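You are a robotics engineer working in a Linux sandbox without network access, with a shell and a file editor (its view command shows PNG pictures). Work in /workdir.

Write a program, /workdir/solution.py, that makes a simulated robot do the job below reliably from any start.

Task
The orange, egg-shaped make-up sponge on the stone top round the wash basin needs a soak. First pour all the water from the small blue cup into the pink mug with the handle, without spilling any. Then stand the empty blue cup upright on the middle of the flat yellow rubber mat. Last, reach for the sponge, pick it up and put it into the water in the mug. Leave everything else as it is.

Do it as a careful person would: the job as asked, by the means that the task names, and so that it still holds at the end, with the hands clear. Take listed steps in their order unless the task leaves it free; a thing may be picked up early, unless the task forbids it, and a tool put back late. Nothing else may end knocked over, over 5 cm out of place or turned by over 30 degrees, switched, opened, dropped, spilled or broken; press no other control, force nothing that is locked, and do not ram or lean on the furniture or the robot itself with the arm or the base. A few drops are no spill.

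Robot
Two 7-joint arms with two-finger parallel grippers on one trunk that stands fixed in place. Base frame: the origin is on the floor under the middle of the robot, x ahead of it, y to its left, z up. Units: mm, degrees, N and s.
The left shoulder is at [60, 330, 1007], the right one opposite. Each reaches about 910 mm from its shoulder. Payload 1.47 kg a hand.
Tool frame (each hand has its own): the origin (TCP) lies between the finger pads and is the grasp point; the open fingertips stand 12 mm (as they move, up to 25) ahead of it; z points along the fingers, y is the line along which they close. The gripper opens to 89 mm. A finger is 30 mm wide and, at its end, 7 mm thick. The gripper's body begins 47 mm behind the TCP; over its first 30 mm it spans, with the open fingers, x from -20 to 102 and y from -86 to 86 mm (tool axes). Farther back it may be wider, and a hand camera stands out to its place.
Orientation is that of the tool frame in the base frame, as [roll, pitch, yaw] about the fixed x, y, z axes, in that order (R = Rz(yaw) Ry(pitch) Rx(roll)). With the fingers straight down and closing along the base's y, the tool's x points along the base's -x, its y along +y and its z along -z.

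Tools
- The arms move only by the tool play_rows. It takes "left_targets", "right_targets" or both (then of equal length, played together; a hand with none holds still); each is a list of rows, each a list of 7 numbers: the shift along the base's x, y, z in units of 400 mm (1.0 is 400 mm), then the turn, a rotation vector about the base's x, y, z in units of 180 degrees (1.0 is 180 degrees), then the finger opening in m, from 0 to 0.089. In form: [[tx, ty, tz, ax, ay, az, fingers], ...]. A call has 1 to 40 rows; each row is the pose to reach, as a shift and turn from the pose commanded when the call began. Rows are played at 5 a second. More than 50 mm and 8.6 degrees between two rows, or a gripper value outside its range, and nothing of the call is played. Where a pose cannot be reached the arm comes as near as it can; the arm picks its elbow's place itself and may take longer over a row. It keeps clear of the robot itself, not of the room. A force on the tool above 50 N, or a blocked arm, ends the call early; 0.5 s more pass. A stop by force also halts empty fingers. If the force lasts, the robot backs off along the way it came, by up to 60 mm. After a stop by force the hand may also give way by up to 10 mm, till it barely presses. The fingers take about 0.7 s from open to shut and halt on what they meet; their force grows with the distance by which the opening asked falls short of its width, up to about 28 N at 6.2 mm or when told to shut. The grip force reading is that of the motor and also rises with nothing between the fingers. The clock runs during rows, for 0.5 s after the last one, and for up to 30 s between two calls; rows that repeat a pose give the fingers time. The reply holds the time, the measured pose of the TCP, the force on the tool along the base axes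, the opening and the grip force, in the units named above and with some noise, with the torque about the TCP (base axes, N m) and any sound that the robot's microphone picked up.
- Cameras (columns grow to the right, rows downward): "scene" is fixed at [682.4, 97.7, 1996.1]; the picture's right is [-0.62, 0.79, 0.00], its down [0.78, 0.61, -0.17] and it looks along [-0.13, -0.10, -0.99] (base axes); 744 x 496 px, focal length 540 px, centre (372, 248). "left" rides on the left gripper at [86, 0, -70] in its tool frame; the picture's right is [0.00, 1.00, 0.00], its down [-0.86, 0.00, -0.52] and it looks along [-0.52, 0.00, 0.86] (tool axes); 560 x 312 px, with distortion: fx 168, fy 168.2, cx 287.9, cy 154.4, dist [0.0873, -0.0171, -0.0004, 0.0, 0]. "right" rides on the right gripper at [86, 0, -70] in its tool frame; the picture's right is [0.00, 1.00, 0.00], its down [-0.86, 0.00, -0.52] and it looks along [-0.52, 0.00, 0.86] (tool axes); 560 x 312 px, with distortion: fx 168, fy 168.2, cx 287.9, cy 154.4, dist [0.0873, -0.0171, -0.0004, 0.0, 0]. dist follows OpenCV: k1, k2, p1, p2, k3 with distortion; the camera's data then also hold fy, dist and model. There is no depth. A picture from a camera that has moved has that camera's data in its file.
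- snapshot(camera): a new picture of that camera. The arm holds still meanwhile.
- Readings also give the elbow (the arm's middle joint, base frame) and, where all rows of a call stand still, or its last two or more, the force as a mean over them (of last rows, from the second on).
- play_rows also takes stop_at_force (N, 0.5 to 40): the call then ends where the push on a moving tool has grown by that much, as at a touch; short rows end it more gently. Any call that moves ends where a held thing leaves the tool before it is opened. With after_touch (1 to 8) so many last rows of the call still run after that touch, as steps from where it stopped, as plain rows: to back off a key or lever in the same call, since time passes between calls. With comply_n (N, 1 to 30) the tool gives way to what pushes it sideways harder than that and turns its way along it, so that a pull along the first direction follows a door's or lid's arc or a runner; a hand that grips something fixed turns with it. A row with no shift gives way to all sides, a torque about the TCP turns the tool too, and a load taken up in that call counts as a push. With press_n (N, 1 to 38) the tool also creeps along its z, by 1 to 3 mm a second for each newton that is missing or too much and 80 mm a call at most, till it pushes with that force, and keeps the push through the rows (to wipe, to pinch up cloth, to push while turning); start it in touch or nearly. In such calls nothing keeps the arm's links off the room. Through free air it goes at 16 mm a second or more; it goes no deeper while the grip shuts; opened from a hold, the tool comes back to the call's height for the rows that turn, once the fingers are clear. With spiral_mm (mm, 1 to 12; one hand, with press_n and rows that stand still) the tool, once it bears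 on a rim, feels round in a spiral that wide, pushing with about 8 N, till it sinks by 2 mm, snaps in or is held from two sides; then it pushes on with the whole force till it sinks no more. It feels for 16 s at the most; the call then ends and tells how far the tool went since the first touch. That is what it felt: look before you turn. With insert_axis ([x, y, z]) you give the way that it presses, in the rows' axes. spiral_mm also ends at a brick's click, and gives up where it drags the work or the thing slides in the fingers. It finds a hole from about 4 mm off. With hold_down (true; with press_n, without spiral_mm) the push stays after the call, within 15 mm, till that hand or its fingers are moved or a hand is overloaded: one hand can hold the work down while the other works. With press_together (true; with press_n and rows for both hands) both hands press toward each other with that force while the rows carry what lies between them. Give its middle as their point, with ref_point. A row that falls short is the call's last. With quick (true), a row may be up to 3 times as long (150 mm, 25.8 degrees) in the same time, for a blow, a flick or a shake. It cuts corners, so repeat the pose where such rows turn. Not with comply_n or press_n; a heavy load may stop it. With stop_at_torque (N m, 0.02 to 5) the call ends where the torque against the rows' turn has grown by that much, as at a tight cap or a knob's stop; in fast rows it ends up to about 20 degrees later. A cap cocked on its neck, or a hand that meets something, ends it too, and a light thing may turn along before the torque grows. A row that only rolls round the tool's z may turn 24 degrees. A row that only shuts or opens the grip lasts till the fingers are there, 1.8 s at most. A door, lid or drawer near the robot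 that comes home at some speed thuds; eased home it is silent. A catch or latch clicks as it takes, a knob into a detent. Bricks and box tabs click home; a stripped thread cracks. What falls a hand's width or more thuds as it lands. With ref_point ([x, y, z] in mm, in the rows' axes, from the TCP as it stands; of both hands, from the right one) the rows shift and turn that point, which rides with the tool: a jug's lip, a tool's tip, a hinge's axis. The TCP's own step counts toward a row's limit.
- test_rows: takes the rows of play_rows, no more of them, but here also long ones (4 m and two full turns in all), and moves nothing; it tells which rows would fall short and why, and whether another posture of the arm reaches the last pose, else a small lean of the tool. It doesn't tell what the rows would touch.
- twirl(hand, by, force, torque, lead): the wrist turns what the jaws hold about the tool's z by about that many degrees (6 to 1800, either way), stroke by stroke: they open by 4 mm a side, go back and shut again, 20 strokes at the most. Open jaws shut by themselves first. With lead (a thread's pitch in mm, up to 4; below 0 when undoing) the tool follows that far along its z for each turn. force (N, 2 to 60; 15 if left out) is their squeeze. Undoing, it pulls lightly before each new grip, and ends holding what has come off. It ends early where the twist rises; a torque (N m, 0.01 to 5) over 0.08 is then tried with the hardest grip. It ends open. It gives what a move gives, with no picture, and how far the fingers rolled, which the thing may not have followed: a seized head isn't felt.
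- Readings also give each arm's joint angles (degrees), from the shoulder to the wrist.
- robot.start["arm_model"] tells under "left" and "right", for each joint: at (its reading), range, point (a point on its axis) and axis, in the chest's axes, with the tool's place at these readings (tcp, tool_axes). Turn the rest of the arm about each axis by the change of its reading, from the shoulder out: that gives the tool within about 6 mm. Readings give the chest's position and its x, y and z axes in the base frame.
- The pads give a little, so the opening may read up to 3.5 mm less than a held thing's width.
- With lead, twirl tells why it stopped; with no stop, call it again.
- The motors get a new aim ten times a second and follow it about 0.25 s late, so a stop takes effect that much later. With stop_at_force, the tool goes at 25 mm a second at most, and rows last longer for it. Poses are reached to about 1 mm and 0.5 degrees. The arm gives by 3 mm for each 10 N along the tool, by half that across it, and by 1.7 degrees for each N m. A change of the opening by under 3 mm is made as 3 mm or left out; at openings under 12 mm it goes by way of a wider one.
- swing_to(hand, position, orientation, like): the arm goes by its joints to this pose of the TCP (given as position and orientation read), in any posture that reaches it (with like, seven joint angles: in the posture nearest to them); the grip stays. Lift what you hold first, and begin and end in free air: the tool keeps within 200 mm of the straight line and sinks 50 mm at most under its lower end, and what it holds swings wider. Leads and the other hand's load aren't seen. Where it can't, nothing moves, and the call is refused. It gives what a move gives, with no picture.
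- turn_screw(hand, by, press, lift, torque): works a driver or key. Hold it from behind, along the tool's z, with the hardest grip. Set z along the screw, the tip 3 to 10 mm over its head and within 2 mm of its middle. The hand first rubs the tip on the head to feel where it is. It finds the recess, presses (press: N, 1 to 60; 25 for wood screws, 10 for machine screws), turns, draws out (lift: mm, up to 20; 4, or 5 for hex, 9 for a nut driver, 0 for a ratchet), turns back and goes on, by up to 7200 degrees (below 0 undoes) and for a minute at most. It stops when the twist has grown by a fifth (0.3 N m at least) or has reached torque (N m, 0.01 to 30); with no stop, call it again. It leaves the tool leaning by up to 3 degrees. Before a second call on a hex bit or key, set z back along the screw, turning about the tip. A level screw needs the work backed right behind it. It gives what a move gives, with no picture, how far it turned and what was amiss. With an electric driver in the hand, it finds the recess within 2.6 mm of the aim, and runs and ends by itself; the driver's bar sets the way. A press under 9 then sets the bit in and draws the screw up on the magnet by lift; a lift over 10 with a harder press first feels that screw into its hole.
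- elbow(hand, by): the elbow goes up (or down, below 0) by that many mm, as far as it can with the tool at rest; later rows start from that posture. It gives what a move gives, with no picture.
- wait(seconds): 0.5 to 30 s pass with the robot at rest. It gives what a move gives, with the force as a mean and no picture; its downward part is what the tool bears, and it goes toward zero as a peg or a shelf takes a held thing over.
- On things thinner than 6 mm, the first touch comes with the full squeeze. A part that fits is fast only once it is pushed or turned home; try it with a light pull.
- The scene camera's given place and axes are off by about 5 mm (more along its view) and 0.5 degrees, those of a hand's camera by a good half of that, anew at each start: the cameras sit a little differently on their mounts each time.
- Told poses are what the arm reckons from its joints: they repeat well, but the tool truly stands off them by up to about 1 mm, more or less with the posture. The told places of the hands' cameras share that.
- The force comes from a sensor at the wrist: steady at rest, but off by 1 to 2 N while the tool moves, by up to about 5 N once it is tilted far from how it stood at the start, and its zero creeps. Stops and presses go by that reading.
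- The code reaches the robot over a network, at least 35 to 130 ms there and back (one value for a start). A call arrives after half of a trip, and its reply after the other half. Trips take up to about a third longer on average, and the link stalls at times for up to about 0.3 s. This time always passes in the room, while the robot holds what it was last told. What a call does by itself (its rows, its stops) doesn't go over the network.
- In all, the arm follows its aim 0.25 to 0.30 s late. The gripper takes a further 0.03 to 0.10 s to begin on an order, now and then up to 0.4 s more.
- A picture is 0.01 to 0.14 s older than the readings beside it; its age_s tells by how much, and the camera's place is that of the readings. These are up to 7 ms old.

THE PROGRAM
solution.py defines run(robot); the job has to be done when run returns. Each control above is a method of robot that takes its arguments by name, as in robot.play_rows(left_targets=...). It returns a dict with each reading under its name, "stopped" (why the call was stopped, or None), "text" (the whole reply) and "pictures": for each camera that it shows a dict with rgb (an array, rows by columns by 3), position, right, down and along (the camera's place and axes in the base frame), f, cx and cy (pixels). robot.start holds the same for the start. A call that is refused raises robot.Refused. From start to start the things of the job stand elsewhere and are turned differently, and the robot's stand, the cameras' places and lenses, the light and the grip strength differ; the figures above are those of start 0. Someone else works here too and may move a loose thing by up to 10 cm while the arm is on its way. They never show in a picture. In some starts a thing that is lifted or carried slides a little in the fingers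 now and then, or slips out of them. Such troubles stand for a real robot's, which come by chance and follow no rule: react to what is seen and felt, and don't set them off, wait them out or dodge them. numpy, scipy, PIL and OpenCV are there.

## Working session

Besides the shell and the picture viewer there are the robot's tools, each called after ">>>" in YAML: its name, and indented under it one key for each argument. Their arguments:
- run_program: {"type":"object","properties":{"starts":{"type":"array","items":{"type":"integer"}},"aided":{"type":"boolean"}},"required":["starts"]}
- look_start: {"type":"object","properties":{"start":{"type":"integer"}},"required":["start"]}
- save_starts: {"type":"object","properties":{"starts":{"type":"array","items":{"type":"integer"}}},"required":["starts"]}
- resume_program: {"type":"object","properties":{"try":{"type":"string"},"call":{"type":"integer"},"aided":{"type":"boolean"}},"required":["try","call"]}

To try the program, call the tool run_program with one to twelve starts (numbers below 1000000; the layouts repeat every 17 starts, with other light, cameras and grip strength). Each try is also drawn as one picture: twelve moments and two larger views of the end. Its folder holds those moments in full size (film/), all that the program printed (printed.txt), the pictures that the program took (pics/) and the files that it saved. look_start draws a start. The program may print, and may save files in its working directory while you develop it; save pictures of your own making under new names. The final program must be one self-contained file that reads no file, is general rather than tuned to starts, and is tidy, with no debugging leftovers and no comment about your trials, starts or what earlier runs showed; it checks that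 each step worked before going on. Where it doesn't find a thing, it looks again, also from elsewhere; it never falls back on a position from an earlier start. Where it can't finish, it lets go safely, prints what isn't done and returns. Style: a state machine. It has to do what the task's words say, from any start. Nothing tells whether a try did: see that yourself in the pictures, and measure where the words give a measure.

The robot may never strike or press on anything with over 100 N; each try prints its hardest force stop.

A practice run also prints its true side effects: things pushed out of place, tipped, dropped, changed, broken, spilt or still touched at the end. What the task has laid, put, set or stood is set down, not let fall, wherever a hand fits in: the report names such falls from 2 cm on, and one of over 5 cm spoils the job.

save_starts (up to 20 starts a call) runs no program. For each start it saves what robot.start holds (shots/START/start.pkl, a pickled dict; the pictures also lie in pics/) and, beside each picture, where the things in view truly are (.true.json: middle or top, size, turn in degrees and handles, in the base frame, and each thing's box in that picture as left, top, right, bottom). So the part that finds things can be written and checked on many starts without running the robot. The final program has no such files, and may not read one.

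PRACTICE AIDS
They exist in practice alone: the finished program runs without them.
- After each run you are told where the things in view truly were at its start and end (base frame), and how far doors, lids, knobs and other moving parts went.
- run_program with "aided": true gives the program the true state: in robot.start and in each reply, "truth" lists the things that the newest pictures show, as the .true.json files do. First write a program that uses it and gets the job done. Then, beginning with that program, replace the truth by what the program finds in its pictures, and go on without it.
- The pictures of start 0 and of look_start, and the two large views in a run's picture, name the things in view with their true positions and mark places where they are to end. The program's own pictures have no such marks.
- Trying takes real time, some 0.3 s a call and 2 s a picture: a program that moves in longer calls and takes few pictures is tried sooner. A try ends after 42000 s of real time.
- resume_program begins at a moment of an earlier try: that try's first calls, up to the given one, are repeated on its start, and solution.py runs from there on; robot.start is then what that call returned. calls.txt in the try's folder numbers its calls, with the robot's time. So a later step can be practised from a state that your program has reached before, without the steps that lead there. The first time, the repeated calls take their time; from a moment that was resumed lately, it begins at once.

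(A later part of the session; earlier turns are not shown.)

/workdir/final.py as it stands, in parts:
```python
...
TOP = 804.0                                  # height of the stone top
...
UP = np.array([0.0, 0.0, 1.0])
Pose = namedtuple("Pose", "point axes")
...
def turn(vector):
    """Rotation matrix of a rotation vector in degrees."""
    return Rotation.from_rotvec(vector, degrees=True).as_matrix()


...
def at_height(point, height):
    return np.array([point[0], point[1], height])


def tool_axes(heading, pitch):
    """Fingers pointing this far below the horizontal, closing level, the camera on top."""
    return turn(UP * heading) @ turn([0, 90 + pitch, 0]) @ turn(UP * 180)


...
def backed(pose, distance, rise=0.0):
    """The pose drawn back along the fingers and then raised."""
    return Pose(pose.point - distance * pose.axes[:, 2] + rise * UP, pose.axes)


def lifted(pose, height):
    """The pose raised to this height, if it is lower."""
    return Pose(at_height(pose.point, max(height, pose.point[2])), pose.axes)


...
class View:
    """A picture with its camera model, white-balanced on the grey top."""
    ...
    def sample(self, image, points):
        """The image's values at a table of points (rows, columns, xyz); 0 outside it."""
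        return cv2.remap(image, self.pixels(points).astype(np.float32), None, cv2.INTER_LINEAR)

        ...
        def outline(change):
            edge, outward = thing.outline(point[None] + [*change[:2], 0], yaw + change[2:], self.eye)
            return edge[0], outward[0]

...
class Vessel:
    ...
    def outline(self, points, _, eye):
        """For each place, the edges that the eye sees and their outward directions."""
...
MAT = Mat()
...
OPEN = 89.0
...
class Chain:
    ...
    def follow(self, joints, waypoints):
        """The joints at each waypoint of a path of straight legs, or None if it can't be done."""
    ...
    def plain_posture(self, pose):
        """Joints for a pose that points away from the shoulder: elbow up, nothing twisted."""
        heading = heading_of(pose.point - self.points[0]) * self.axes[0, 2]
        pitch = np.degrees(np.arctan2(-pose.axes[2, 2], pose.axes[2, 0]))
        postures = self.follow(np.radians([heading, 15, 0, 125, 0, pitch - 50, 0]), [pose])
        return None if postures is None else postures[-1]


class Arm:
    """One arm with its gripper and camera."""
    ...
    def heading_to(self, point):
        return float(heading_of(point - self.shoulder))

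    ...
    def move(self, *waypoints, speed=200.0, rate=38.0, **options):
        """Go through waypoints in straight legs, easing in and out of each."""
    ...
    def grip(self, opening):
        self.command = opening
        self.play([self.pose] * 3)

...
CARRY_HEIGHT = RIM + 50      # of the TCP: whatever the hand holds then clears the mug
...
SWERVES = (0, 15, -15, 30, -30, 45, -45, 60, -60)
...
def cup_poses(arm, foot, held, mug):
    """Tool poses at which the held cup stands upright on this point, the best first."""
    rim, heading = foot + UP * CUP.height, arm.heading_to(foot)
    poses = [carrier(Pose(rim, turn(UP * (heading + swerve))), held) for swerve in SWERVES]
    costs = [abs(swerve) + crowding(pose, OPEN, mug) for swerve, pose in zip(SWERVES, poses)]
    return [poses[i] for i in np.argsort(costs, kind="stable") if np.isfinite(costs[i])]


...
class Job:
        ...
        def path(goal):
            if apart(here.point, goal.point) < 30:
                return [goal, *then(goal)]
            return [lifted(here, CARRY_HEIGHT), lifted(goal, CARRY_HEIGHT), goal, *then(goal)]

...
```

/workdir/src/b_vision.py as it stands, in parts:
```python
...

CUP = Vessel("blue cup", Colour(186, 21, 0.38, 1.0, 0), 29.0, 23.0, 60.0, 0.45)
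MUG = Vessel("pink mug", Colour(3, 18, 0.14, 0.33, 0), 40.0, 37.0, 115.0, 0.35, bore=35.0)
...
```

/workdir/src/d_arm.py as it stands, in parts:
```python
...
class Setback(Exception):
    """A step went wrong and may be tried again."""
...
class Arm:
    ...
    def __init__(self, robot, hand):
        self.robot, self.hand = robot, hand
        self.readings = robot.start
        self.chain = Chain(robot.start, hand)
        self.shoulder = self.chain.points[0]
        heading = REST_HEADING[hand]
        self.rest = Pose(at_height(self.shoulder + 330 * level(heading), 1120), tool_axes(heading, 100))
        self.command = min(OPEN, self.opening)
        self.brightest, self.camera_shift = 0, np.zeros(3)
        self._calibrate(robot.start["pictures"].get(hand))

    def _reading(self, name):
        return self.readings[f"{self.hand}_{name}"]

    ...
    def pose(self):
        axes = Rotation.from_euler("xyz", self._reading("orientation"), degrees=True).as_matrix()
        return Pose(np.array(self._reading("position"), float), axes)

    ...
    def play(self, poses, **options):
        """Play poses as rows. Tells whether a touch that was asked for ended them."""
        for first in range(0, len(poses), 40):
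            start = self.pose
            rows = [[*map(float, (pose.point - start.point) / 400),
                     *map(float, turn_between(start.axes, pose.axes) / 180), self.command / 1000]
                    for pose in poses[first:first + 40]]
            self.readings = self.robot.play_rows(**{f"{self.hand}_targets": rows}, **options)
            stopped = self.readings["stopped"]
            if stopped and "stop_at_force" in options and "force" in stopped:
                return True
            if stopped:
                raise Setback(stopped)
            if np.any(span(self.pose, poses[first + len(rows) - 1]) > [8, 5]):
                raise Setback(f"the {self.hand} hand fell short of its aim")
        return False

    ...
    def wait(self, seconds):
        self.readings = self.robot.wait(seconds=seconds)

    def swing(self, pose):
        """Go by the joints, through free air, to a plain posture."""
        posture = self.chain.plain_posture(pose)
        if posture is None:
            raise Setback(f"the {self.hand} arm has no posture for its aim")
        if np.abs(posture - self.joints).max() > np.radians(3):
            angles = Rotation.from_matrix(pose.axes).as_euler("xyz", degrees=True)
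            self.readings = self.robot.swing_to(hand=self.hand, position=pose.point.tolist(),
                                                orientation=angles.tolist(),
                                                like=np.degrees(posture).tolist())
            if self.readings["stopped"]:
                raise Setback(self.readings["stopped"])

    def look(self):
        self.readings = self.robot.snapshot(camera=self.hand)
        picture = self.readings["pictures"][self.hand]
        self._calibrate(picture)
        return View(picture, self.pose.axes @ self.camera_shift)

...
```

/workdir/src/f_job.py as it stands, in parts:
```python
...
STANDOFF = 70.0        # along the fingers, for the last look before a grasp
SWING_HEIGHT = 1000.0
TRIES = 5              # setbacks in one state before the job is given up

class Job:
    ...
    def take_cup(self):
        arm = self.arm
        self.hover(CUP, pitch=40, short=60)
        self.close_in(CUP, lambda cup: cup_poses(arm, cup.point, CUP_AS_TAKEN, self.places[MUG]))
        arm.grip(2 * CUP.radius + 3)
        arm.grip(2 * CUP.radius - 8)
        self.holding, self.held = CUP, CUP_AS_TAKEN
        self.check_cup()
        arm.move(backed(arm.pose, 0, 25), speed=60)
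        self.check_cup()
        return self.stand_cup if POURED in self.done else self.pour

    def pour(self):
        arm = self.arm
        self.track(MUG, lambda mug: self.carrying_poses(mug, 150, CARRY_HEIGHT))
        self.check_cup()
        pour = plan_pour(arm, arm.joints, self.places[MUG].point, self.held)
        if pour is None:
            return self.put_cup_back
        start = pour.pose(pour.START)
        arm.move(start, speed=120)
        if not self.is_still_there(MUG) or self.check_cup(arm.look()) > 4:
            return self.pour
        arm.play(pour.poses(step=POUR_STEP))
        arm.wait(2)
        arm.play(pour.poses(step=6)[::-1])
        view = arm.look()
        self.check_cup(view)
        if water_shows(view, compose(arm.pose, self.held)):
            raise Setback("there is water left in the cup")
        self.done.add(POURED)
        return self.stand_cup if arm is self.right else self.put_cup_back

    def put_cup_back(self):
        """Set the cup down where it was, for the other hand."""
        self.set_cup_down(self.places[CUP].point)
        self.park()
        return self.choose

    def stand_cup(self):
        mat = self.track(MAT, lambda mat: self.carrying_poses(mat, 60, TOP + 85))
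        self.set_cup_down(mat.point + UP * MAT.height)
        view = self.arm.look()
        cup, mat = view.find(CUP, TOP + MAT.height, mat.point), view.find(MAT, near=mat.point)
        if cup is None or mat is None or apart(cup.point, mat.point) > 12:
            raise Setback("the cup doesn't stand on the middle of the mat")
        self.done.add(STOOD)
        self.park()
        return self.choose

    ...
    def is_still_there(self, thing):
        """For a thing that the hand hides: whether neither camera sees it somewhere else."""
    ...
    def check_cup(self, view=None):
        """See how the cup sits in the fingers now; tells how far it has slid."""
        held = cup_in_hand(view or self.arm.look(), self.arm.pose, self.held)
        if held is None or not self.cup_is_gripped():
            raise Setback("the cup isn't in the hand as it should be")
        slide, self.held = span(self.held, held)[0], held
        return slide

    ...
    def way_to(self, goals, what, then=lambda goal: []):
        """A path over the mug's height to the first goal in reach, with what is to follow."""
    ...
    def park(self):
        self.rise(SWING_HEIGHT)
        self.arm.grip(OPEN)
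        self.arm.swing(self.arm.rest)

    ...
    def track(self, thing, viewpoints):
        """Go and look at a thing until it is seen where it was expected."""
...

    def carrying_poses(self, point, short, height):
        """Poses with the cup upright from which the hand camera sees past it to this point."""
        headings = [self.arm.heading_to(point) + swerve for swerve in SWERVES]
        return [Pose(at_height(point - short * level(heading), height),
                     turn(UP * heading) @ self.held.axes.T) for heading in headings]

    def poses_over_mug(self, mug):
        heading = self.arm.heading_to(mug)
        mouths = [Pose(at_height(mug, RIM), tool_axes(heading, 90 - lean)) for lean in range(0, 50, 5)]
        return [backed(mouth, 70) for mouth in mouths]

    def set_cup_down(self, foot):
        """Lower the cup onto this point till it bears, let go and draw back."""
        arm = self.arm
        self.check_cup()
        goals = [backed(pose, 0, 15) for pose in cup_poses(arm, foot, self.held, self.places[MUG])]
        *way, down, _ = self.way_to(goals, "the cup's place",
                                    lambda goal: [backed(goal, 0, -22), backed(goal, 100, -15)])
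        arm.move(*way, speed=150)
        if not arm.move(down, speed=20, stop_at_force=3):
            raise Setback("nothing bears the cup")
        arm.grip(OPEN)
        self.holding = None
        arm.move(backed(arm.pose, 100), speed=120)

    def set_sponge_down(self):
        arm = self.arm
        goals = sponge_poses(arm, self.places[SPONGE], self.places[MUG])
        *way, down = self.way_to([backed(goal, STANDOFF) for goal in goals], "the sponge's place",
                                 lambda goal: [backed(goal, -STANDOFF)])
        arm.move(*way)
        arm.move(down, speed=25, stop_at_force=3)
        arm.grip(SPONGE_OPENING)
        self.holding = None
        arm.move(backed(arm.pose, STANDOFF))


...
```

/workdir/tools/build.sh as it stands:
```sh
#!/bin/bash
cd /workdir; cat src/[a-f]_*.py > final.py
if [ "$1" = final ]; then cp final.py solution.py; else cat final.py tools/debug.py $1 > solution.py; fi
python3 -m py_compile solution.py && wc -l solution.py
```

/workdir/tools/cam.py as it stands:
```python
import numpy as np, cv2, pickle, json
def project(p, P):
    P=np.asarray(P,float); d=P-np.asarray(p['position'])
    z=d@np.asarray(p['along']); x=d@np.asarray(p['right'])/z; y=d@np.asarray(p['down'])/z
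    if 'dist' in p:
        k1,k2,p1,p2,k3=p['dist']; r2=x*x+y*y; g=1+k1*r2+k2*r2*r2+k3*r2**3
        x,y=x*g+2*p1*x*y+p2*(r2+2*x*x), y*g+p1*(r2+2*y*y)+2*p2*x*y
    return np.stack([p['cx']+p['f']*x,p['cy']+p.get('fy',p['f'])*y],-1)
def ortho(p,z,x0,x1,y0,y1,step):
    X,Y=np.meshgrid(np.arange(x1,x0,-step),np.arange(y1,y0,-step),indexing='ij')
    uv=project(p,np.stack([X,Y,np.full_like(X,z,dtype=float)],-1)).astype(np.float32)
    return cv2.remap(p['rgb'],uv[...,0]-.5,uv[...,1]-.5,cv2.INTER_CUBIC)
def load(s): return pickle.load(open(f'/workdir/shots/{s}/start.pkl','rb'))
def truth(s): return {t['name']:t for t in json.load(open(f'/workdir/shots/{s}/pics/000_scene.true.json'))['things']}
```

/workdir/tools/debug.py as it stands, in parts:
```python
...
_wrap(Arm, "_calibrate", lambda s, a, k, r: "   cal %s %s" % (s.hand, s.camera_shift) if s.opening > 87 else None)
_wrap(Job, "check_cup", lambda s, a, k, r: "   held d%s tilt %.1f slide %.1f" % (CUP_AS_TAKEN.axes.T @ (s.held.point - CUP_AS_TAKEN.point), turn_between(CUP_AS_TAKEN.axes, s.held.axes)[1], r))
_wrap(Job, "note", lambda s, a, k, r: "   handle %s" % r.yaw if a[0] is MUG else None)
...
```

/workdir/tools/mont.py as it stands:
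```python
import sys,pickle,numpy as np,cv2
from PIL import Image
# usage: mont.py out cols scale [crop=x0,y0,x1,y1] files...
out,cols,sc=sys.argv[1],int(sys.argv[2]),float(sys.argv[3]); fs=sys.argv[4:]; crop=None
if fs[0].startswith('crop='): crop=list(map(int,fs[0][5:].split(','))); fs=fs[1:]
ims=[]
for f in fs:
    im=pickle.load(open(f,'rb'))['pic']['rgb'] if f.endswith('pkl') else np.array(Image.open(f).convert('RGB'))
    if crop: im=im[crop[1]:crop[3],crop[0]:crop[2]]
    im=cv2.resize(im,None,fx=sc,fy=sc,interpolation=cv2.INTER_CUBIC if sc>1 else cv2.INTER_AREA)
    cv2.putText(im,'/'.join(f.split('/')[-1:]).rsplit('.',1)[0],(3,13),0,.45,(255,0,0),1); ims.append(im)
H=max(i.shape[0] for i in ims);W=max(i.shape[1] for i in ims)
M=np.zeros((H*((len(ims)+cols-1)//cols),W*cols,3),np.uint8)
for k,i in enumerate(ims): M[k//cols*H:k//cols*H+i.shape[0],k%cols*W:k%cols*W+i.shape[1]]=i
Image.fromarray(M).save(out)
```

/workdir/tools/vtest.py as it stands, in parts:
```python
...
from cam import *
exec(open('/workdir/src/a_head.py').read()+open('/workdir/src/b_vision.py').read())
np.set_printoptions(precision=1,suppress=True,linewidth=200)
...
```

>>> run_program:
  starts: [170]

```text
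start 170: the program crashed; ended at 11 s after 5 calls; force stops 0; side effects: none; picture: runs/011_start170/film.png
truly, at the start (base frame, mm): dosing cup middle [566.0, -34.0, 834.0], turned -104.0 degrees; pink tooth mug middle [579.0, 220.0, 862.0], turned 135.0 degrees; silicone soap mat middle [637.0, -341.0, 806.0], turned 90.0 degrees; make-up sponge middle [697.0, 348.0, 821.0]
truly, at the end (base frame, mm): dosing cup middle [566.0, -34.0, 834.0], turned -104.0 degrees; pink tooth mug middle [579.0, 220.0, 862.0], turned 135.0 degrees; silicone soap mat middle [637.0, -341.0, 806.0], turned 90.0 degrees; make-up sponge middle [697.0, 348.0, 821.0]
truly, parts that move: switch box cover turns from 0 (shut) to 120 (open) degrees: -0 at the start, -0 to -0 on the way, -0 at the end
Traceback (most recent call last):
  File "solution.py", line 1032, in run
    Job(robot).run()
    ~~~~~~~~~~~~~~^^
  File "solution.py", line 698, in run
    state = state()
  File "solution.py", line 1040, in new
    r = old(self, *a, **k)
  File "solution.py", line 734, in take_cup
    self.hover(CUP, pitch=40, short=60)
    ~~~~~~~~~~^^^^^^^^^^^^^^^^^^^^^^^^^
  File "solution.py", line 953, in hover
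    self.inspect(thing)
    ~~~~~~~~~~~~^^^^^^^
  File "solution.py", line 871, in inspect
    place = self.arm.look().find(thing, near=before.point)
            ~~~~~~~~~~~~~^^
  File "solution.py", line 517, in look
    self._calibrate(picture)
    ~~~~~~~~~~~~~~~^^^^^^^^^
  File "solution.py", line 1040, in new
    r = old(self, *a, **k)
  File "solution.py", line 522, in _calibrate
    if picture is not None and self.opening > OPEN - 1.5:
                               ^^^^^^^^^^^^
  File "solution.py", line 449, in opening
    return self._reading("opening")
           ~~~~~~~~~~~~~^^^^^^^^^^^
  File "solution.py", line 436, in _reading
    return self.readings[f"{self.hand}_{name}"]
           ~~~~~~~~~~~~~^^^^^^^^^^^^^^^^^^^^^^^
KeyError: 'right_opening'
```

```bash
cd /workdir && python3 - <<'E'
s=open('src/d_arm.py').read()
s=s.replace("self.readings = robot.start\n","self.readings = dict(robot.start)\n")
s=s.replace('''    def _reading(self, name):''','''    def _call(self, control, **arguments):
        reply = control(**arguments)
        self.readings.update(reply)
        return reply

    def _reading(self, name):''')
s=s.replace('''            self.readings = self.robot.play_rows(**{f"{self.hand}_targets": rows}, **options)
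            stopped = self.readings["stopped"]
''','''            reply = self._call(self.robot.play_rows, **{f"{self.hand}_targets": rows}, **options)
            stopped = reply["stopped"]
''')
s=s.replace("self.readings = self.robot.wait(seconds=seconds)","self._call(self.robot.wait, seconds=seconds)")
s=s.replace('''            self.readings = self.robot.swing_to(hand=self.hand, position=pose.point.tolist(),
                                                orientation=angles.tolist(),
                                                like=np.degrees(posture).tolist())
            if self.readings["stopped"]:
                raise Setback(self.readings["stopped"])''','''            reply = self._call(self.robot.swing_to, hand=self.hand, position=pose.point.tolist(),
                               orientation=angles.tolist(), like=np.degrees(posture).tolist())
            if reply["stopped"]:
                raise Setback(reply["stopped"])''')
s=s.replace('''        self.readings = self.robot.snapshot(camera=self.hand)
        picture = self.readings["pictures"][self.hand]
''','''        picture = self._call(self.robot.snapshot, camera=self.hand)["pictures"][self.hand]
''')
open('src/d_arm.py','w').write(s)
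E
tools/build.sh
```

```text
1065 solution.py
```

>>> run_program:
  starts: [170]

```text
start 170: the program ran to its end; ended at 88 s after 56 calls; force stops 0; side effects: none; picture: runs/012_start170/film.png
truly, at the start (base frame, mm): dosing cup middle [566.0, -34.0, 834.0], turned -104.0 degrees; pink tooth mug middle [579.0, 220.0, 862.0], turned 135.0 degrees; silicone soap mat middle [637.0, -341.0, 806.0], turned 90.0 degrees; make-up sponge middle [697.0, 348.0, 821.0]
truly, at the end (base frame, mm): dosing cup middle [564.0, -37.0, 834.0], turned -113.0 degrees; pink tooth mug middle [579.0, 220.0, 862.0], turned 135.0 degrees; silicone soap mat middle [637.0, -341.0, 806.0], turned 90.0 degrees; make-up sponge middle [697.0, 348.0, 821.0]; face mask sachet middle [572.0, -528.0, 878.0], turned 180.0 degrees; face mask sachet middle [575.0, -537.0, 879.0], turned 180.0 degrees; serum cap middle [665.0, -510.0, 937.0], turned -65.0 degrees; serum bottle middle [665.0, -510.0, 871.0], turned -65.0 degrees; face towel middle [675.0, -404.0, 1428.0], its own corners [[567.0, -492.0, 1338.0], [788.0, -330.0, 1352.0], [778.0, -326.0, 1303.0], [567.0, -485.0, 1317.0]], 9% lying open; hair oil cap middle [732.0, -523.0, 954.0], turned -80.0 degrees
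truly, parts that move: switch box cover turns from 0 (shut) to 120 (open) degrees: -0 at the start, -0 to -0 on the way, -0 at the end; vanity left door turns from 0 (shut) to 100 (open) degrees: 0 at the start, 0 to 0 on the way, 0 at the end; basin tap lever turns from 0 (shut) to 25 (open) degrees: -0 at the start, -0 to -0 on the way, -0 at the end
stand_cup: the yellow mat doesn't show in the hand camera
stand_cup: the yellow mat doesn't show in the hand camera
stand_cup: the yellow mat doesn't show in the hand camera
stand_cup: the yellow mat doesn't show in the hand camera
stand_cup: the yellow mat doesn't show in the hand camera
done: pour the water into the mug
NOT DONE: stand the cup on the mat
NOT DONE: put the sponge into the mug
```

```bash
cd /workdir && cat runs/012_start170/log.txt
```

```text
   cal left [-1.4  1.3 -0.3]
   cal right [-0.4 -0.9 -1.6]
END begin (right) t7
   find pink mug scene: [599.2 207.3] yaw 0 s0.68
   handle 138.0
   plan_pour (65, -40, -0.6)
   find yellow mat scene: [ 645.2 -338.3] yaw 90 s0.88
   find blue cup scene: [574.8 -33. ] yaw 0 s0.70
END choose (right) t7
   cal right [-1.  -0.4 -1. ]
   find blue cup hand: [564.1 -35.5] yaw 0 s0.76
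   move t13 [508.9 -68.2 865.1] q[ 30  28   0 152   0 -64   0] 
   cal right [-0.9 -0.6 -1.2]
   find blue cup hand: [564.8 -34.6] yaw 0 s0.80
   move t16 [565.1 -34.1 834.7] q[ 30  38   0 137   1 -60  -1] 
   cal right [-0.1 -0.6 -1.5]
   find blue cup hand: [565.2 -35.5] yaw 0 s0.85
   grip 61 -> 60.7 0.0N at [565.  -34.1 834.6] F[0.7, 1.0, -0.7]
   grip 50 -> 56.2 22.1N at [565.  -34.3 834.8] F[0.7, 0.9, -0.5]
   held d[-0.   0.1  3.9] tilt -2.3 slide 3.9
   move t20 [565.4 -34.4 860.2] q[ 30  33   0 139   1 -57  -1] 
   held d[-0.3  0.2  4.1] tilt -2.4 slide 0.4
END take_cup (right) t20
   move t24 [492.5 102.5 968.7] q[ 38  18   8 137   2 -42  -3] 
   find pink mug hand: [592.3 208.3] yaw 0 s0.73
   held d[-0.3 -0.2  4. ] tilt -3.1 slide 0.4
   plan_pour (45, 28, 0.45)
   move t28 [583.9 170.9 967.6] q[ 36  32   8 110  -4 -26  -5] 
   find pink mug scene: None
   find pink mug hand: None
   held d[0.4 0.1 4.3] tilt -2.0 slide 0.8
   held d[ 0.9 -0.5  4.2] tilt -2.3 slide 0.8
   water_shows False
END pour (right) t41
   move t48 [ 586.  -338.5  889.2] q[ 17  26 -20 152  -4 -64  10] 
   find yellow mat hand: None
   find yellow mat scene: [ 649.8 -338. ] yaw 90 s0.85
   move t52 [ 586.  -338.1  968.8] q[ 20   6 -22 155  -3 -48   4] 
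END recover (right) t52
   move t54 [ 585.2 -337.   889.3] q[ 17  26 -19 152  -3 -64   9] 
   find yellow mat hand: None
   find yellow mat scene: [ 649.6 -338.2] yaw 90 s0.84
   move t57 [ 584.6 -336.8  969.2] q[ 20   6 -21 155  -1 -48   3] 
END recover (right) t57
   move t59 [ 585.6 -337.9  889. ] q[ 17  26 -19 152  -3 -64   9] 
   find yellow mat hand: None
   find yellow mat scene: [ 649.7 -338. ] yaw 90 s0.84
   move t62 [ 585.2 -337.8  968.3] q[ 19   6 -20 155  -2 -48   3] 
END recover (right) t62
   move t64 [ 586.4 -337.4  889.3] q[ 16  26 -18 152  -4 -64   9] 
   find yellow mat hand: None
   find yellow mat scene: [ 649.8 -338. ] yaw 90 s0.84
   move t67 [ 585.9 -337.3  968.8] q[ 18   7 -20 155  -3 -49   4] 
END recover (right) t67
   move t69 [ 585.  -337.7  889.3] q[ 18  26 -20 152  -3 -64   9] 
   find yellow mat hand: None
   find yellow mat scene: [ 649.6 -338. ] yaw 90 s0.84
   held d[ 6.6 -0.2 12.3] tilt -6.5 slide 9.9
   move t75 [563.7 -36.  836.6] q[ 35  44  -6 135   0 -70   4] 
   move t77 [563.9 -36.  825.3] q[ 35  46  -5 134   0 -71   4] TOUCH
   grip 89 -> 88.8 0.1N at [563.9 -36.  825.3] F[1.0, 1.1, -0.4]
   move t81 [481.7 -83.9 856.7] q[ 35  36  -5 154   0 -82   3] 
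   move t83 [ 481.5  -84.  1000.1] q[ 36  -2  -6 162   0 -52   0] 
   grip 89 -> 88.8 0.0N at [ 481.5  -84.1 1000.1] F[1.0, 0.9, -0.5]
```

```bash
cd /workdir && ls runs/012_start170/pics | grep png | tr '\n' ' '; python3 tools/mont.py view/a.png 4 0.7 runs/012_start170/pics/0[0-9][0-9]_right.png
```

```text
000_left.png 000_right.png 000_scene.png 004_scene.png 006_right.png 009_right.png 011_right.png 015_right.png 017_right.png 020_right.png 021_right.png 023_scene.png 024_right.png 025_right.png 031_right.png 034_right.png 035_scene.png 040_right.png 041_scene.png 045_right.png 046_scene.png 050_right.png 051_scene.png 055_right.png 056_scene.png 057_right.png 
```

View /workdir/view/a.png

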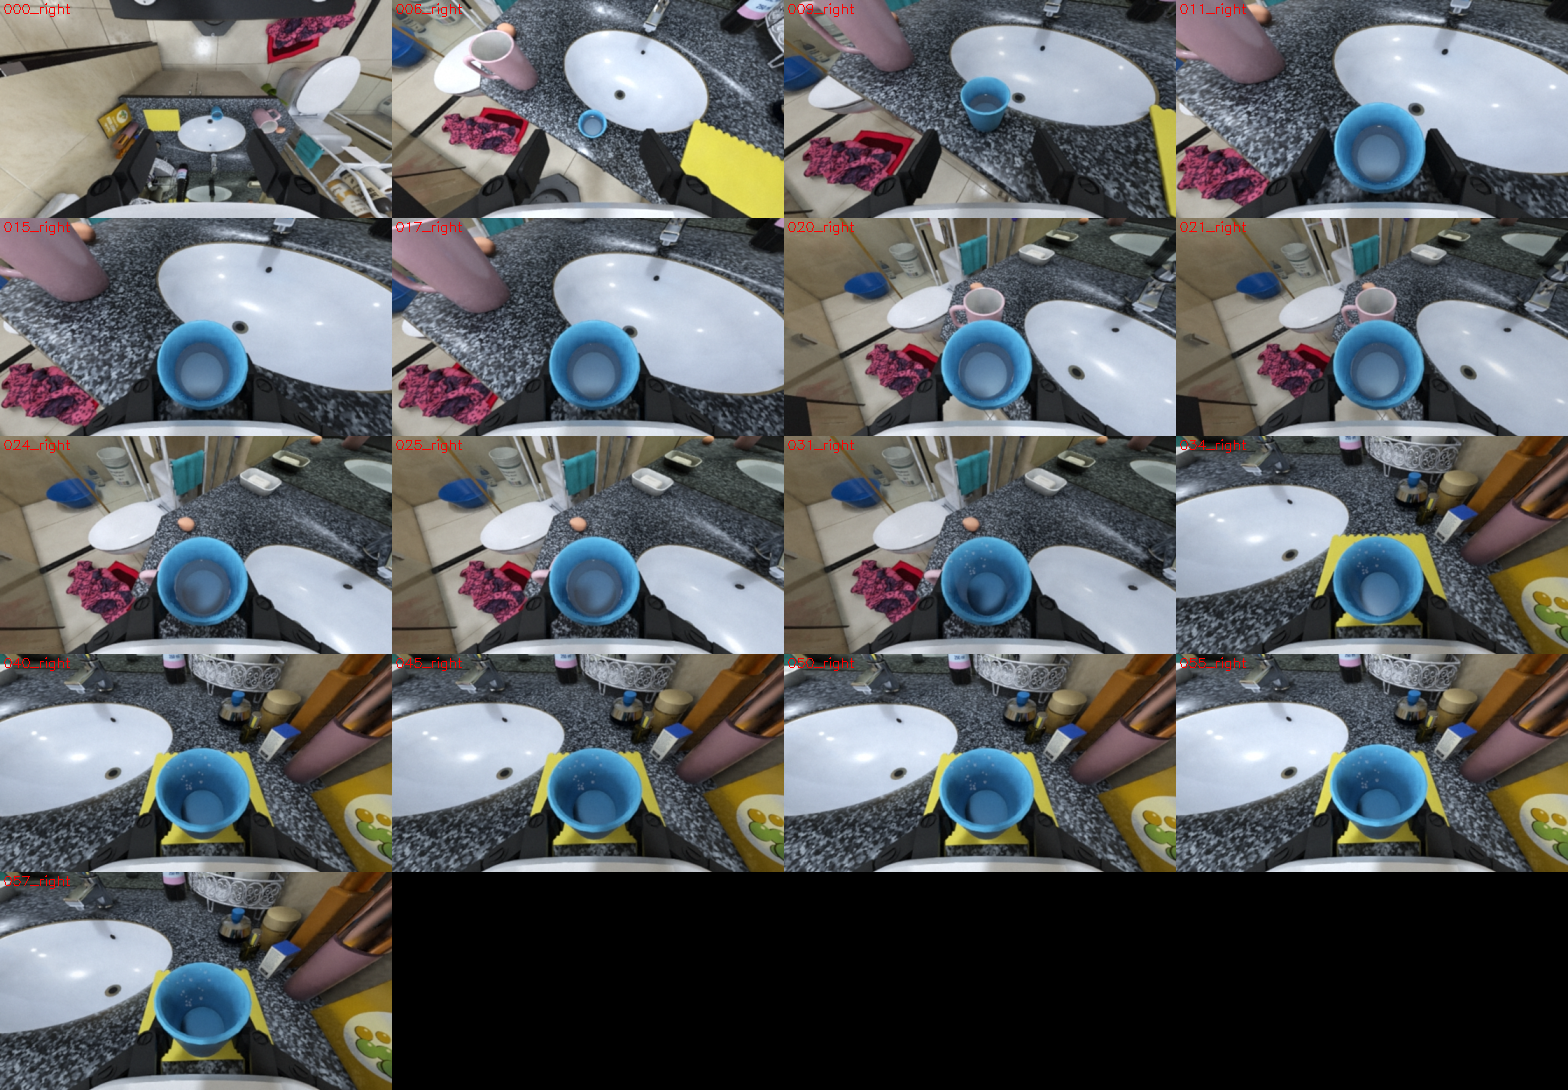

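```bash
cd /workdir && cat > tools/vp.py <<'E'
import sys; sys.path.insert(0,'/workdir/tools')
from cam import *
exec(open('/workdir/final.py').read())
from PIL import Image
p=json.load(open('runs/012_start170/pics/021_right.json')); p['rgb']=np.array(Image.open('runs/012_start170/pics/021_right.png').convert('RGB')); v=View(p)
free=np.ones((312,560),np.float32)
cv2.circle(free,(288,210),72,0,-1); cv2.fillPoly(free,[np.array([[215,190],[360,190],[400,250],[480,312],[95,312],[175,250]])],0); free[288:]=0
mount=np.array([[0,1,0],[-.856,0,-.517],[-.517,0,.856]])
class R: start=load(0)
a=Arm(R,'right'); q0=a.chain.plain_posture(Pose(np.array([540,20,969.]),tool_axes(36,25)))
mats=[(np.array(truth(s)['silicone soap mat']['centre'],float),truth(s)['silicone soap mat']['yaw']) for s in range(17)]
print([(m[0][0],m[0][1]) for m in mats])
res=[]
for back,left,z,hd,pitch in itertools.product((0,40,80,120,160),(0,100,140,180),(880,920,969),(0,15),(25,45)):
    vis=[];ok=0
    for m,yaw in mats:
        T=Pose(at_height(m+[-back,left,0],z),tool_axes(hd,pitch)); v.eye=T.point+T.axes@[86,0,-70]; v.axes=mount@T.axes.T
        e,o=MAT.outline(at_height(m,TOP)[None],np.array([yaw]),v.eye); vis.append(v.sample(free,e).mean())
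        ok+=a.chain.follow(q0,[lifted(T,969),T]) is not None
    res.append((ok,round(float(min(vis)),2),back,left,z,hd,pitch))
for r in sorted(res,key=lambda r:-r[1]-r[0]/17)[:16]: print(r)
print([r for r in res if r[3]==0 and r[5]==0 and r[4]==880])
E
python3 tools/vp.py
```

```text
[(np.float64(637.0), np.float64(-341.0)), (np.float64(590.0), np.float64(-400.0)), (np.float64(590.0), np.float64(-350.0)), (np.float64(590.0), np.float64(-400.0)), (np.float64(625.0), np.float64(-373.0)), (np.float64(594.0), np.float64(-302.0)), (np.float64(573.0), np.float64(-308.0)), (np.float64(590.0), np.float64(-400.0)), (np.float64(586.0), np.float64(-302.0)), (np.float64(577.0), np.float64(-359.0)), (np.float64(636.0), np.float64(-338.0)), (np.float64(574.0), np.float64(-403.0)), (np.float64(590.0), np.float64(-300.0)), (np.float64(590.0), np.float64(-400.0)), (np.float64(590.0), np.float64(-350.0)), (np.float64(576.0), np.float64(-410.0)), (np.float64(590.0), np.float64(-300.0))]
(17, 1.0, 120, 180, 880, 0, 25)
(17, 1.0, 160, 180, 920, 0, 45)
(17, 1.0, 160, 180, 969, 0, 45)
(17, 0.93, 160, 180, 880, 0, 45)
(17, 0.88, 120, 180, 920, 0, 25)
(15, 0.95, 160, 140, 969, 0, 45)
(17, 0.83, 80, 180, 880, 0, 25)
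(17, 0.77, 80, 180, 920, 0, 25)
(17, 0.75, 80, 140, 880, 0, 25)
(15, 0.84, 120, 140, 880, 0, 25)
(17, 0.72, 120, 180, 969, 0, 25)
(15, 0.83, 120, 140, 969, 0, 45)
(12, 1.0, 120, 180, 920, 0, 45)
(15, 0.82, 160, 180, 969, 0, 25)
(17, 0.68, 80, 100, 880, 0, 25)
(17, 0.68, 80, 100, 880, 15, 45)
[(17, 0.11, 0, 0, 880, 0, 25), (2, 0.43, 0, 0, 880, 0, 45), (17, 0.43, 40, 0, 880, 0, 25), (9, 0.55, 40, 0, 880, 0, 45), (17, 0.55, 80, 0, 880, 0, 25), (13, 0.66, 80, 0, 880, 0, 45), (3, 0.65, 120, 0, 880, 0, 25), (3, 0.75, 120, 0, 880, 0, 45), (0, 0.73, 160, 0, 880, 0, 25), (0, 0.84, 160, 0, 880, 0, 45)]
```

```bash
cd /workdir && python3 - <<'E'
s=open('src/b_vision.py').read()
s=s.replace("29.0, 23.0, 60.0","30.0, 23.5, 60.0")
open('src/b_vision.py','w').write(s)
s=open('src/f_job.py').read()
s=s.replace("arm.grip(2 * CUP.radius + 3)\n        arm.grip(2 * CUP.radius - 8)","arm.grip(2 * CUP.radius + 1)\n        arm.grip(2 * CUP.radius - 10)")
s=s.replace("self.track(MUG, lambda mug: self.carrying_poses(mug, 150, CARRY_HEIGHT))","self.track(MUG, lambda mug: self.carrying_poses(mug, [-150, 0, 0]))")
s=s.replace('''        mat = self.track(MAT, lambda mat: self.carrying_poses(mat, 60, TOP + 85))
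        self.set_cup_down(mat.point + UP * MAT.height)
''','''        mat = self.track(MAT, lambda mat: self.carrying_poses(mat, [-110, 180, 0]))
        self.bring_cup_over(mat.point + UP * MAT.height)
        if not self.is_still_there(MAT):
            return self.stand_cup
        self.set_cup_down()
''')
s=s.replace('''        self.set_cup_down(self.places[CUP].point)
        self.park()''','''        self.bring_cup_over(self.places[CUP].point)
        self.set_cup_down()
        self.park()''').replace('''                self.set_cup_down(self.places[CUP].point)
''','''                self.bring_cup_over(self.places[CUP].point)
                self.set_cup_down()
''')
a=s.index('    def carrying_poses'); b=s.index('    def poses_over_mug')
s=s[:a]+'''    def carrying_poses(self, point, offset):
        """Poses, the cup upright, from which the hand camera sees past the cup to this point."""
        turns = [turn(UP * (self.arm.heading_to(point) + swerve)) for swerve in SWERVES]
        return [Pose(at_height(point + axes @ offset, CARRY_HEIGHT), axes @ self.held.axes.T)
                for axes in turns]

'''+s[b:]
a=s.index('    def set_cup_down'); b=s.index('    def set_sponge_down')
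s=s[:a]+'''    def bring_cup_over(self, foot):
        """Hold the cup upright, a little above this point."""
        self.check_cup()
        for _ in range(TRIES):
            goals = cup_poses(self.arm, foot, self.held, self.places[MUG])
            *way, _, _ = self.way_to([backed(goal, 0, HOVER) for goal in goals], "the cup's place",
                                     lambda goal: [backed(goal, 0, -HOVER), backed(goal, 80, -HOVER)])
            self.arm.move(*way, speed=150)
            if self.check_cup() < 3:
                return
        raise Setback("the cup keeps sliding in the fingers")

    def set_cup_down(self):
        """Lower the cup till it is borne, let go and draw back."""
        arm = self.arm
        if not arm.move(backed(arm.pose, 0, -HOVER - 10), speed=20, stop_at_force=3):
            raise Setback("nothing bears the cup")
        arm.grip(OPEN)
        self.holding = None
        arm.move(backed(arm.pose, 80), speed=120)

'''+s[b:]
s=s.replace("SWING_HEIGHT = 1000.0\n","HOVER = 20.0           # of the cup over its place, for the last look before it is set down\nSWING_HEIGHT = 1000.0\n")
open('src/f_job.py','w').write(s)
s=open('tools/debug.py').read()
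s=s.replace('''tilt %.1f slide %.1f" % (''','''tilt %.1f slide %.1f open %.1f %.0fN" % (''').replace("s.held.axes)[1], r))","s.held.axes)[1], r, s.arm.opening, s.arm.squeeze))")
open('tools/debug.py','w').write(s)
E
tools/build.sh
```

```text
1078 solution.py
```

>>> run_program:
  starts: [170,171]

```text
start 170: the program ran to its end; ended at 103 s after 67 calls; force stops 0; side effects: none; picture: runs/013_start170/film.png
truly, at the start (base frame, mm): dosing cup middle [566.0, -34.0, 834.0], turned -104.0 degrees; pink tooth mug middle [579.0, 220.0, 862.0], turned 135.0 degrees; silicone soap mat middle [637.0, -341.0, 806.0], turned 90.0 degrees; make-up sponge middle [697.0, 348.0, 821.0]
truly, at the end (base frame, mm): dosing cup middle [637.0, -343.0, 838.0], turned -144.0 degrees; pink tooth mug middle [579.0, 220.0, 862.0], turned 135.0 degrees; silicone soap mat middle [637.0, -341.0, 806.0], turned 90.0 degrees; make-up sponge middle [584.0, 210.0, 829.0]; face mask sachet middle [572.0, -528.0, 878.0], turned 180.0 degrees; face mask sachet middle [575.0, -537.0, 879.0], turned 180.0 degrees; serum cap middle [665.0, -510.0, 937.0], turned -65.0 degrees; serum bottle middle [665.0, -510.0, 871.0], turned -65.0 degrees; face towel middle [675.0, -404.0, 1428.0], its own corners [[567.0, -492.0, 1338.0], [788.0, -330.0, 1352.0], [778.0, -326.0, 1303.0], [567.0, -485.0, 1317.0]], 9% lying open; hair oil cap middle [732.0, -523.0, 954.0], turned -80.0 degrees
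truly, parts that move: switch box cover turns from 0 (shut) to 120 (open) degrees: -0 at the start, -0 to -0 on the way, -0 at the end; vanity left door turns from 0 (shut) to 100 (open) degrees: 0 at the start, 0 to 0 on the way, 0 at the end; basin tap lever turns from 0 (shut) to 25 (open) degrees: -0 at the start, -0 to -0 on the way, -0 at the end
done: pour the water into the mug
done: stand the cup on the mat
done: put the sponge into the mug

start 171: the program ran to its end; ended at 130 s after 88 calls; force stops 0; side effects: none; picture: runs/013_start171/film.png
truly, at the start (base frame, mm): dosing cup middle [566.0, -88.0, 834.0], turned -179.0 degrees; pink tooth mug middle [671.0, 195.0, 862.0], turned -124.0 degrees; silicone soap mat middle [590.0, -400.0, 806.0], turned -90.0 degrees; make-up sponge middle [860.0, 277.0, 821.0]
truly, at the end (base frame, mm): dosing cup middle [590.0, -402.0, 838.0], turned 139.0 degrees; pink tooth mug middle [671.0, 196.0, 862.0], turned -124.0 degrees; silicone soap mat middle [590.0, -400.0, 806.0], turned -90.0 degrees; make-up sponge middle [683.0, 205.0, 828.0]; face mask sachet middle [572.0, -578.0, 878.0], turned 180.0 degrees; serum cap middle [665.0, -560.0, 937.0], turned -65.0 degrees; face towel middle [675.0, -454.0, 1428.0], its own corners [[567.0, -542.0, 1338.0], [788.0, -380.0, 1352.0], [778.0, -376.0, 1303.0], [567.0, -535.0, 1317.0]], 9% lying open
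truly, parts that move: switch box cover turns from 0 (shut) to 120 (open) degrees: -0 at the start, -0 to -0 on the way, -0 at the end; vanity left door turns from 0 (shut) to 100 (open) degrees: 0 at the start, 0 to 0 on the way, 0 at the end; basin tap lever turns from 0 (shut) to 25 (open) degrees: -0 at the start, -0 to -0 on the way, -0 at the end
done: pour the water into the mug
done: stand the cup on the mat
done: put the sponge into the mug
```

```bash
cd /workdir && grep -v "cal \|move" runs/013_start170/log.txt; echo; grep -v "cal " runs/013_start171/log.txt
```

```text
END begin (right) t7
   find pink mug scene: [599.3 207.4] yaw 0 s0.67
   handle 138.0
   plan_pour (65, -40, -0.6)
   find yellow mat scene: [ 645.1 -338.2] yaw 90 s0.88
   find blue cup scene: [574.5 -32.9] yaw 0 s0.82
END choose (right) t7
   find blue cup hand: [565.1 -34.5] yaw 0 s0.82
   find blue cup hand: [565.2 -34.5] yaw 0 s0.94
   find blue cup hand: [565.5 -34.3] yaw 0 s0.99
   grip 61 -> 60.7 0.0N at [565.1 -34.5 835.1] F[0.7, 1.0, -0.5]
   grip 50 -> 56.2 22.2N at [565.  -34.5 835.2] F[0.7, 0.9, -0.5]
   held d[0.6 0.2 0.4] tilt -1.8 slide 0.8 open 56.2 22N
   held d[0.6 0.4 0.7] tilt -2.3 slide 0.4 open 56.2 22N
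END take_cup (right) t20
   find pink mug hand: [592.  208.3] yaw 0 s0.74
   held d[1.3 0.3 1.7] tilt -3.6 slide 1.2 open 55.5 16N
   plan_pour (45, 28, 0.45)
   find pink mug scene: [599.6 206.9] yaw 0 s0.36
   find pink mug hand: None
   held d[1.2 0.3 1.1] tilt -1.9 slide 0.5 open 55.5 17N
   held d[3.  0.2 0.9] tilt -1.9 slide 1.8 open 54.8 16N
   water_shows False
END pour (right) t40
   find yellow mat hand: [ 636.5 -343.2] yaw 91 s0.71
   held d[4.3 0.9 3.6] tilt -4.5 slide 3.1 open 53.6 16N
   held d[4.6 0.1 2.7] tilt -4.8 slide 1.3 open 53.6 16N
   find yellow mat scene: [ 650.4 -338.1] yaw 90 s0.72
   find yellow mat hand: None
   grip 89 -> 88.8 0.0N at [ 635.  -343.   834.9] F[0.8, 1.4, -1.1]
   find blue cup hand: [ 639. -343.] yaw 0 s0.65
   find yellow mat hand: [ 634.2 -341. ] yaw 90 s0.69
   grip 89 -> 88.8 0.1N at [ 559.7 -342.2 1000.4] F[0.9, 1.4, -1.2]
END stand_cup (right) t62
   find pink mug scene: [599.1 207. ] yaw 0 s0.66
   handle 138.0
   find sponge scene: [701.8 349.1] yaw 106 s0.99
END choose (left) t4
   find sponge hand: [696.1 347.6] yaw 107 s1.00
   grip 60 -> 59.9 0.1N at [611.8 346.6 999.6] F[0.1, 0.3, -0.1]
   find sponge hand: [695.4 349. ] yaw 120 s1.00
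   find sponge hand: [695.4 349. ] yaw 109 s1.00
   grip 24 -> 25.2 3.3N at [695.2 348.  835. ] F[0.2, 0.0, 0.5]
   share_with_colour 1.00
END take_sponge (left) t78
   find pink mug hand: [592.1 207.1] yaw 0 s0.61
   share_with_colour 1.00
   grip 39 -> 39.2 0.1N at [592.3 207.4 907. ] F[-0.2, -0.3, 0.3]
   grip 24 -> 24.1 0.1N at [592.3 207.4 907.1] F[-0.1, 0.1, 0.3]
   share_with_colour 0.06
   find pink mug hand: [592.  207.1] yaw 0 s0.83
   share_with_colour 0.80
   grip 89 -> 88.8 0.1N at [ 548.3  217.4 1000.1] F[0.0, 0.2, -0.1]
END soak (left) t102
END choose (left) t102
   grip 89 -> 88.8 0.0N at [ 370.3  442.5 1119.8] F[0.1, 0.2, 0.3]

END begin (right) t7
   find pink mug scene: [687.1 213.8] yaw 0 s0.92
   handle None
   plan_pour None
   find yellow mat scene: [ 601.2 -399.5] yaw 90 s0.89
   find blue cup scene: [575.5 -90.4] yaw 0 s0.67
END choose (left) t4
   find blue cup hand: [564.8 -88.3] yaw 0 s0.77
   move t13 [516.2 -46.8 864.6] q[ 40  33   0 138   0 -55   1] 
   find blue cup hand: [565.  -87.9] yaw 0 s0.94
   move t16 [565.2 -88.3 834.9] q[ 40  44   0 122   0 -51   0] 
   find blue cup hand: [565.9 -88. ] yaw 0 s1.00
   grip 61 -> 60.7 0.0N at [565.1 -88.2 834.9] F[2.9, -1.6, -1.4]
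   grip 50 -> 55.5 16.3N at [565.3 -88.  835. ] F[2.9, -1.5, -1.3]
   held d[0.6 0.1 1.2] tilt -3.3 slide 1.4 open 55.5 16N
   move t21 [565.3 -88.1 859.7] q[ 40  39   0 124   0 -48   0] 
   held d[ 1.1 -0.   1.2] tilt -3.6 slide 0.5 open 55.5 16N
END take_cup (left) t21
   move t26 [539.7 241.7 969.2] q[ 23   2 -13 162  -1 -53   1] 
   find pink mug hand: [681.4 209.9] yaw 0 s0.71
   held d[ 0.4 -0.9  1.2] tilt -3.7 slide 1.1 open 55.5 16N
   plan_pour (-11, 28, 0.3)
   move t29 [644.5 196.7 971.1] q[ 24  14 -11 139   3 -37   4] 
   find pink mug scene: [685.9 213.5] yaw 0 s0.54
   find pink mug hand: None
   held d[ 0.6 -0.3  0.3] tilt -1.5 slide 1.1 open 55.5 16N
   held d[-0.2 -0.4  5.8] tilt -3.2 slide 5.5 open 54.0 14N
   water_shows False
END pour (left) t42
   held d[-0.2 -0.4  5.5] tilt -2.9 slide 0.2 open 54.0 14N
   move t47 [567.6 -89.3 849.2] q[ 28  44  15 122   4 -53 -12] 
   held d[0.1 0.1 6.1] tilt -4.2 slide 0.9 open 54.0 15N
   move t50 [567.6 -89.  830.2] q[ 28  48  14 120   3 -55 -12] TOUCH
   grip 89 -> 88.8 0.1N at [567.6 -89.1 830.3] F[3.0, -1.6, -1.4]
   move t53 [510.6 -41.4 860.7] q[ 26  36  15 138   3 -62 -10] 
   move t55 [ 510.6  -41.7 1000.2] q[ 23   9  18 143   4 -40  -5] 
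   grip 89 -> 88.8 0.1N at [510.6 -41.8 999.8] F[2.9, -1.9, -1.4]
END put_cup_back (left) t60
   find pink mug scene: [686.9 213.5] yaw 0 s0.95
   handle None
   find yellow mat scene: [ 601.2 -399.3] yaw 90 s0.89
   find blue cup scene: [576.3 -90.3] yaw 0 s0.63
END choose (right) t7
   find blue cup hand: [564.9 -88.6] yaw 0 s0.78
   move t65 [ 507.3 -115.8  864.1] q[ 26  27   0 156   0 -68   0] 
   find blue cup hand: [565.5 -88.9] yaw 0 s0.98
   move t68 [566.6 -88.9 835.1] q[ 26  37   0 142   0 -63   0] 
   find blue cup hand: [565.8 -88.5] yaw 0 s1.00
   grip 61 -> 60.7 0.0N at [566.5 -88.9 835.2] F[-0.1, 0.2, 0.0]
   grip 50 -> 55.9 16.9N at [566.5 -88.9 835.3] F[0.2, 0.2, 0.0]
   held d[-0.5  0.1 -0.4] tilt -1.3 slide 0.6 open 55.9 17N
   move t73 [566.4 -89.  860.1] q[ 26  31   0 144   0 -60   0] 
   held d[-0.3  0.4 -0.1] tilt -1.1 slide 0.5 open 55.9 17N
END take_cup (right) t73
   move t76 [ 514.8 -206.8  969.3] q[ 38   5   4 154  59 -54 -20] 
   find yellow mat hand: [ 588.1 -400.1] yaw 91 s0.67
   held d[-0.5  0.8 -0.2] tilt -0.9 slide 0.5 open 55.1 16N
   move t80 [ 589.  -400.8  859. ] q[  8  32 -17 148  -3 -66  10] 
   held d[ 0.1  0.4 -0.5] tilt -1.9 slide 0.8 open 55.1 17N
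   find yellow mat scene: [ 602.2 -399.3] yaw 90 s0.81
   find yellow mat hand: None
   move t83 [ 589.6 -400.9  839. ] q[  7  37 -16 146  -2 -68  10] TOUCH
   grip 89 -> 88.8 0.2N at [ 589.6 -400.9  839. ] F[0.3, -0.2, -0.1]
   move t86 [ 515.9 -391.3  871.6] q[  9  26 -17 163  -2 -74   8] 
   find blue cup hand: [ 590.7 -402.3] yaw 0 s0.63
   find yellow mat hand: [ 586.9 -400.4] yaw 90 s0.70
   move t88 [ 516.2 -391.4 1000.1] q[ 11 -14 -16 167   7 -40  -7] 
   grip 89 -> 88.8 0.1N at [ 516.3 -391.3  999.8] F[0.4, -0.4, -0.3]
END stand_cup (right) t93
   find pink mug scene: [687.  213.3] yaw 0 s0.96
   handle None
   find sponge scene: [867.7 280.4] yaw 157 s0.91
END choose (left) t60
   find sponge hand: [861.1 277. ] yaw 147 s0.98
   grip 60 -> 59.9 0.1N at [758.6 287.3 999.5] F[1.2, -1.1, -0.3]
   move t100 [829.  290.6 899.6] q[ -4  51   9  61   3  46 -20] 
   find sponge hand: [859.8 277.3] yaw 151 s0.99
   move t102 [854.1 280.1 836.4] q[ -2  64   9  48   2  46 -20] 
   find sponge hand: [859.3 275.5] yaw 216 s1.00
   grip 24 -> 25.2 3.3N at [853.9 280.  836.2] F[1.0, -0.8, -0.2]
   move t106 [828.2 291.9 900.5] q[ -5  51   9  61   3  47 -20] 
   share_with_colour 1.00
END take_sponge (left) t106
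   move t109 [687.1 212.9 988.9] q[ 7 35  5 65 -3 80  2] 
   find pink mug hand: [681.5 211.2] yaw 0 s0.53
   share_with_colour 0.96
   move t110 [681.6 211.  967.3] q[ 7 33  5 71 -3 76  2] 
   move t115 [681.7 211.8 907.8] q[ 7 35  5 78 -3 67  2] 
   grip 39 -> 38.9 0.0N at [681.7 211.6 907.8] F[0.3, -0.4, -0.1]
   grip 24 -> 24.1 0.0N at [681.7 211.7 907.8] F[0.2, 0.0, 0.0]
   move t121 [681.  210.8 968.1] q[ 7 33  5 71 -3 76  2] 
   share_with_colour 0.02
   move t124 [637.  219.3 967.9] q[  6   6   5 122  -2  22   2] 
   find pink mug hand: [681.5 212.2] yaw 0 s0.71
   share_with_colour 0.87
   move t125 [ 637.7  220.3 1001.2] q[  6   3   5 120  -1  27   1] 
   grip 89 -> 88.4 0.1N at [ 637.8  219.9 1000.4] F[1.2, -1.0, -0.1]
END soak (left) t129
END choose (left) t129
   move t129 [ 370.2  443.3 1120.1] q[-19 -19  -1 109   0 100   0] 
   grip 89 -> 88.4 0.1N at [ 370.1  443.3 1120.1] F[0.0, 0.6, -0.3]
```

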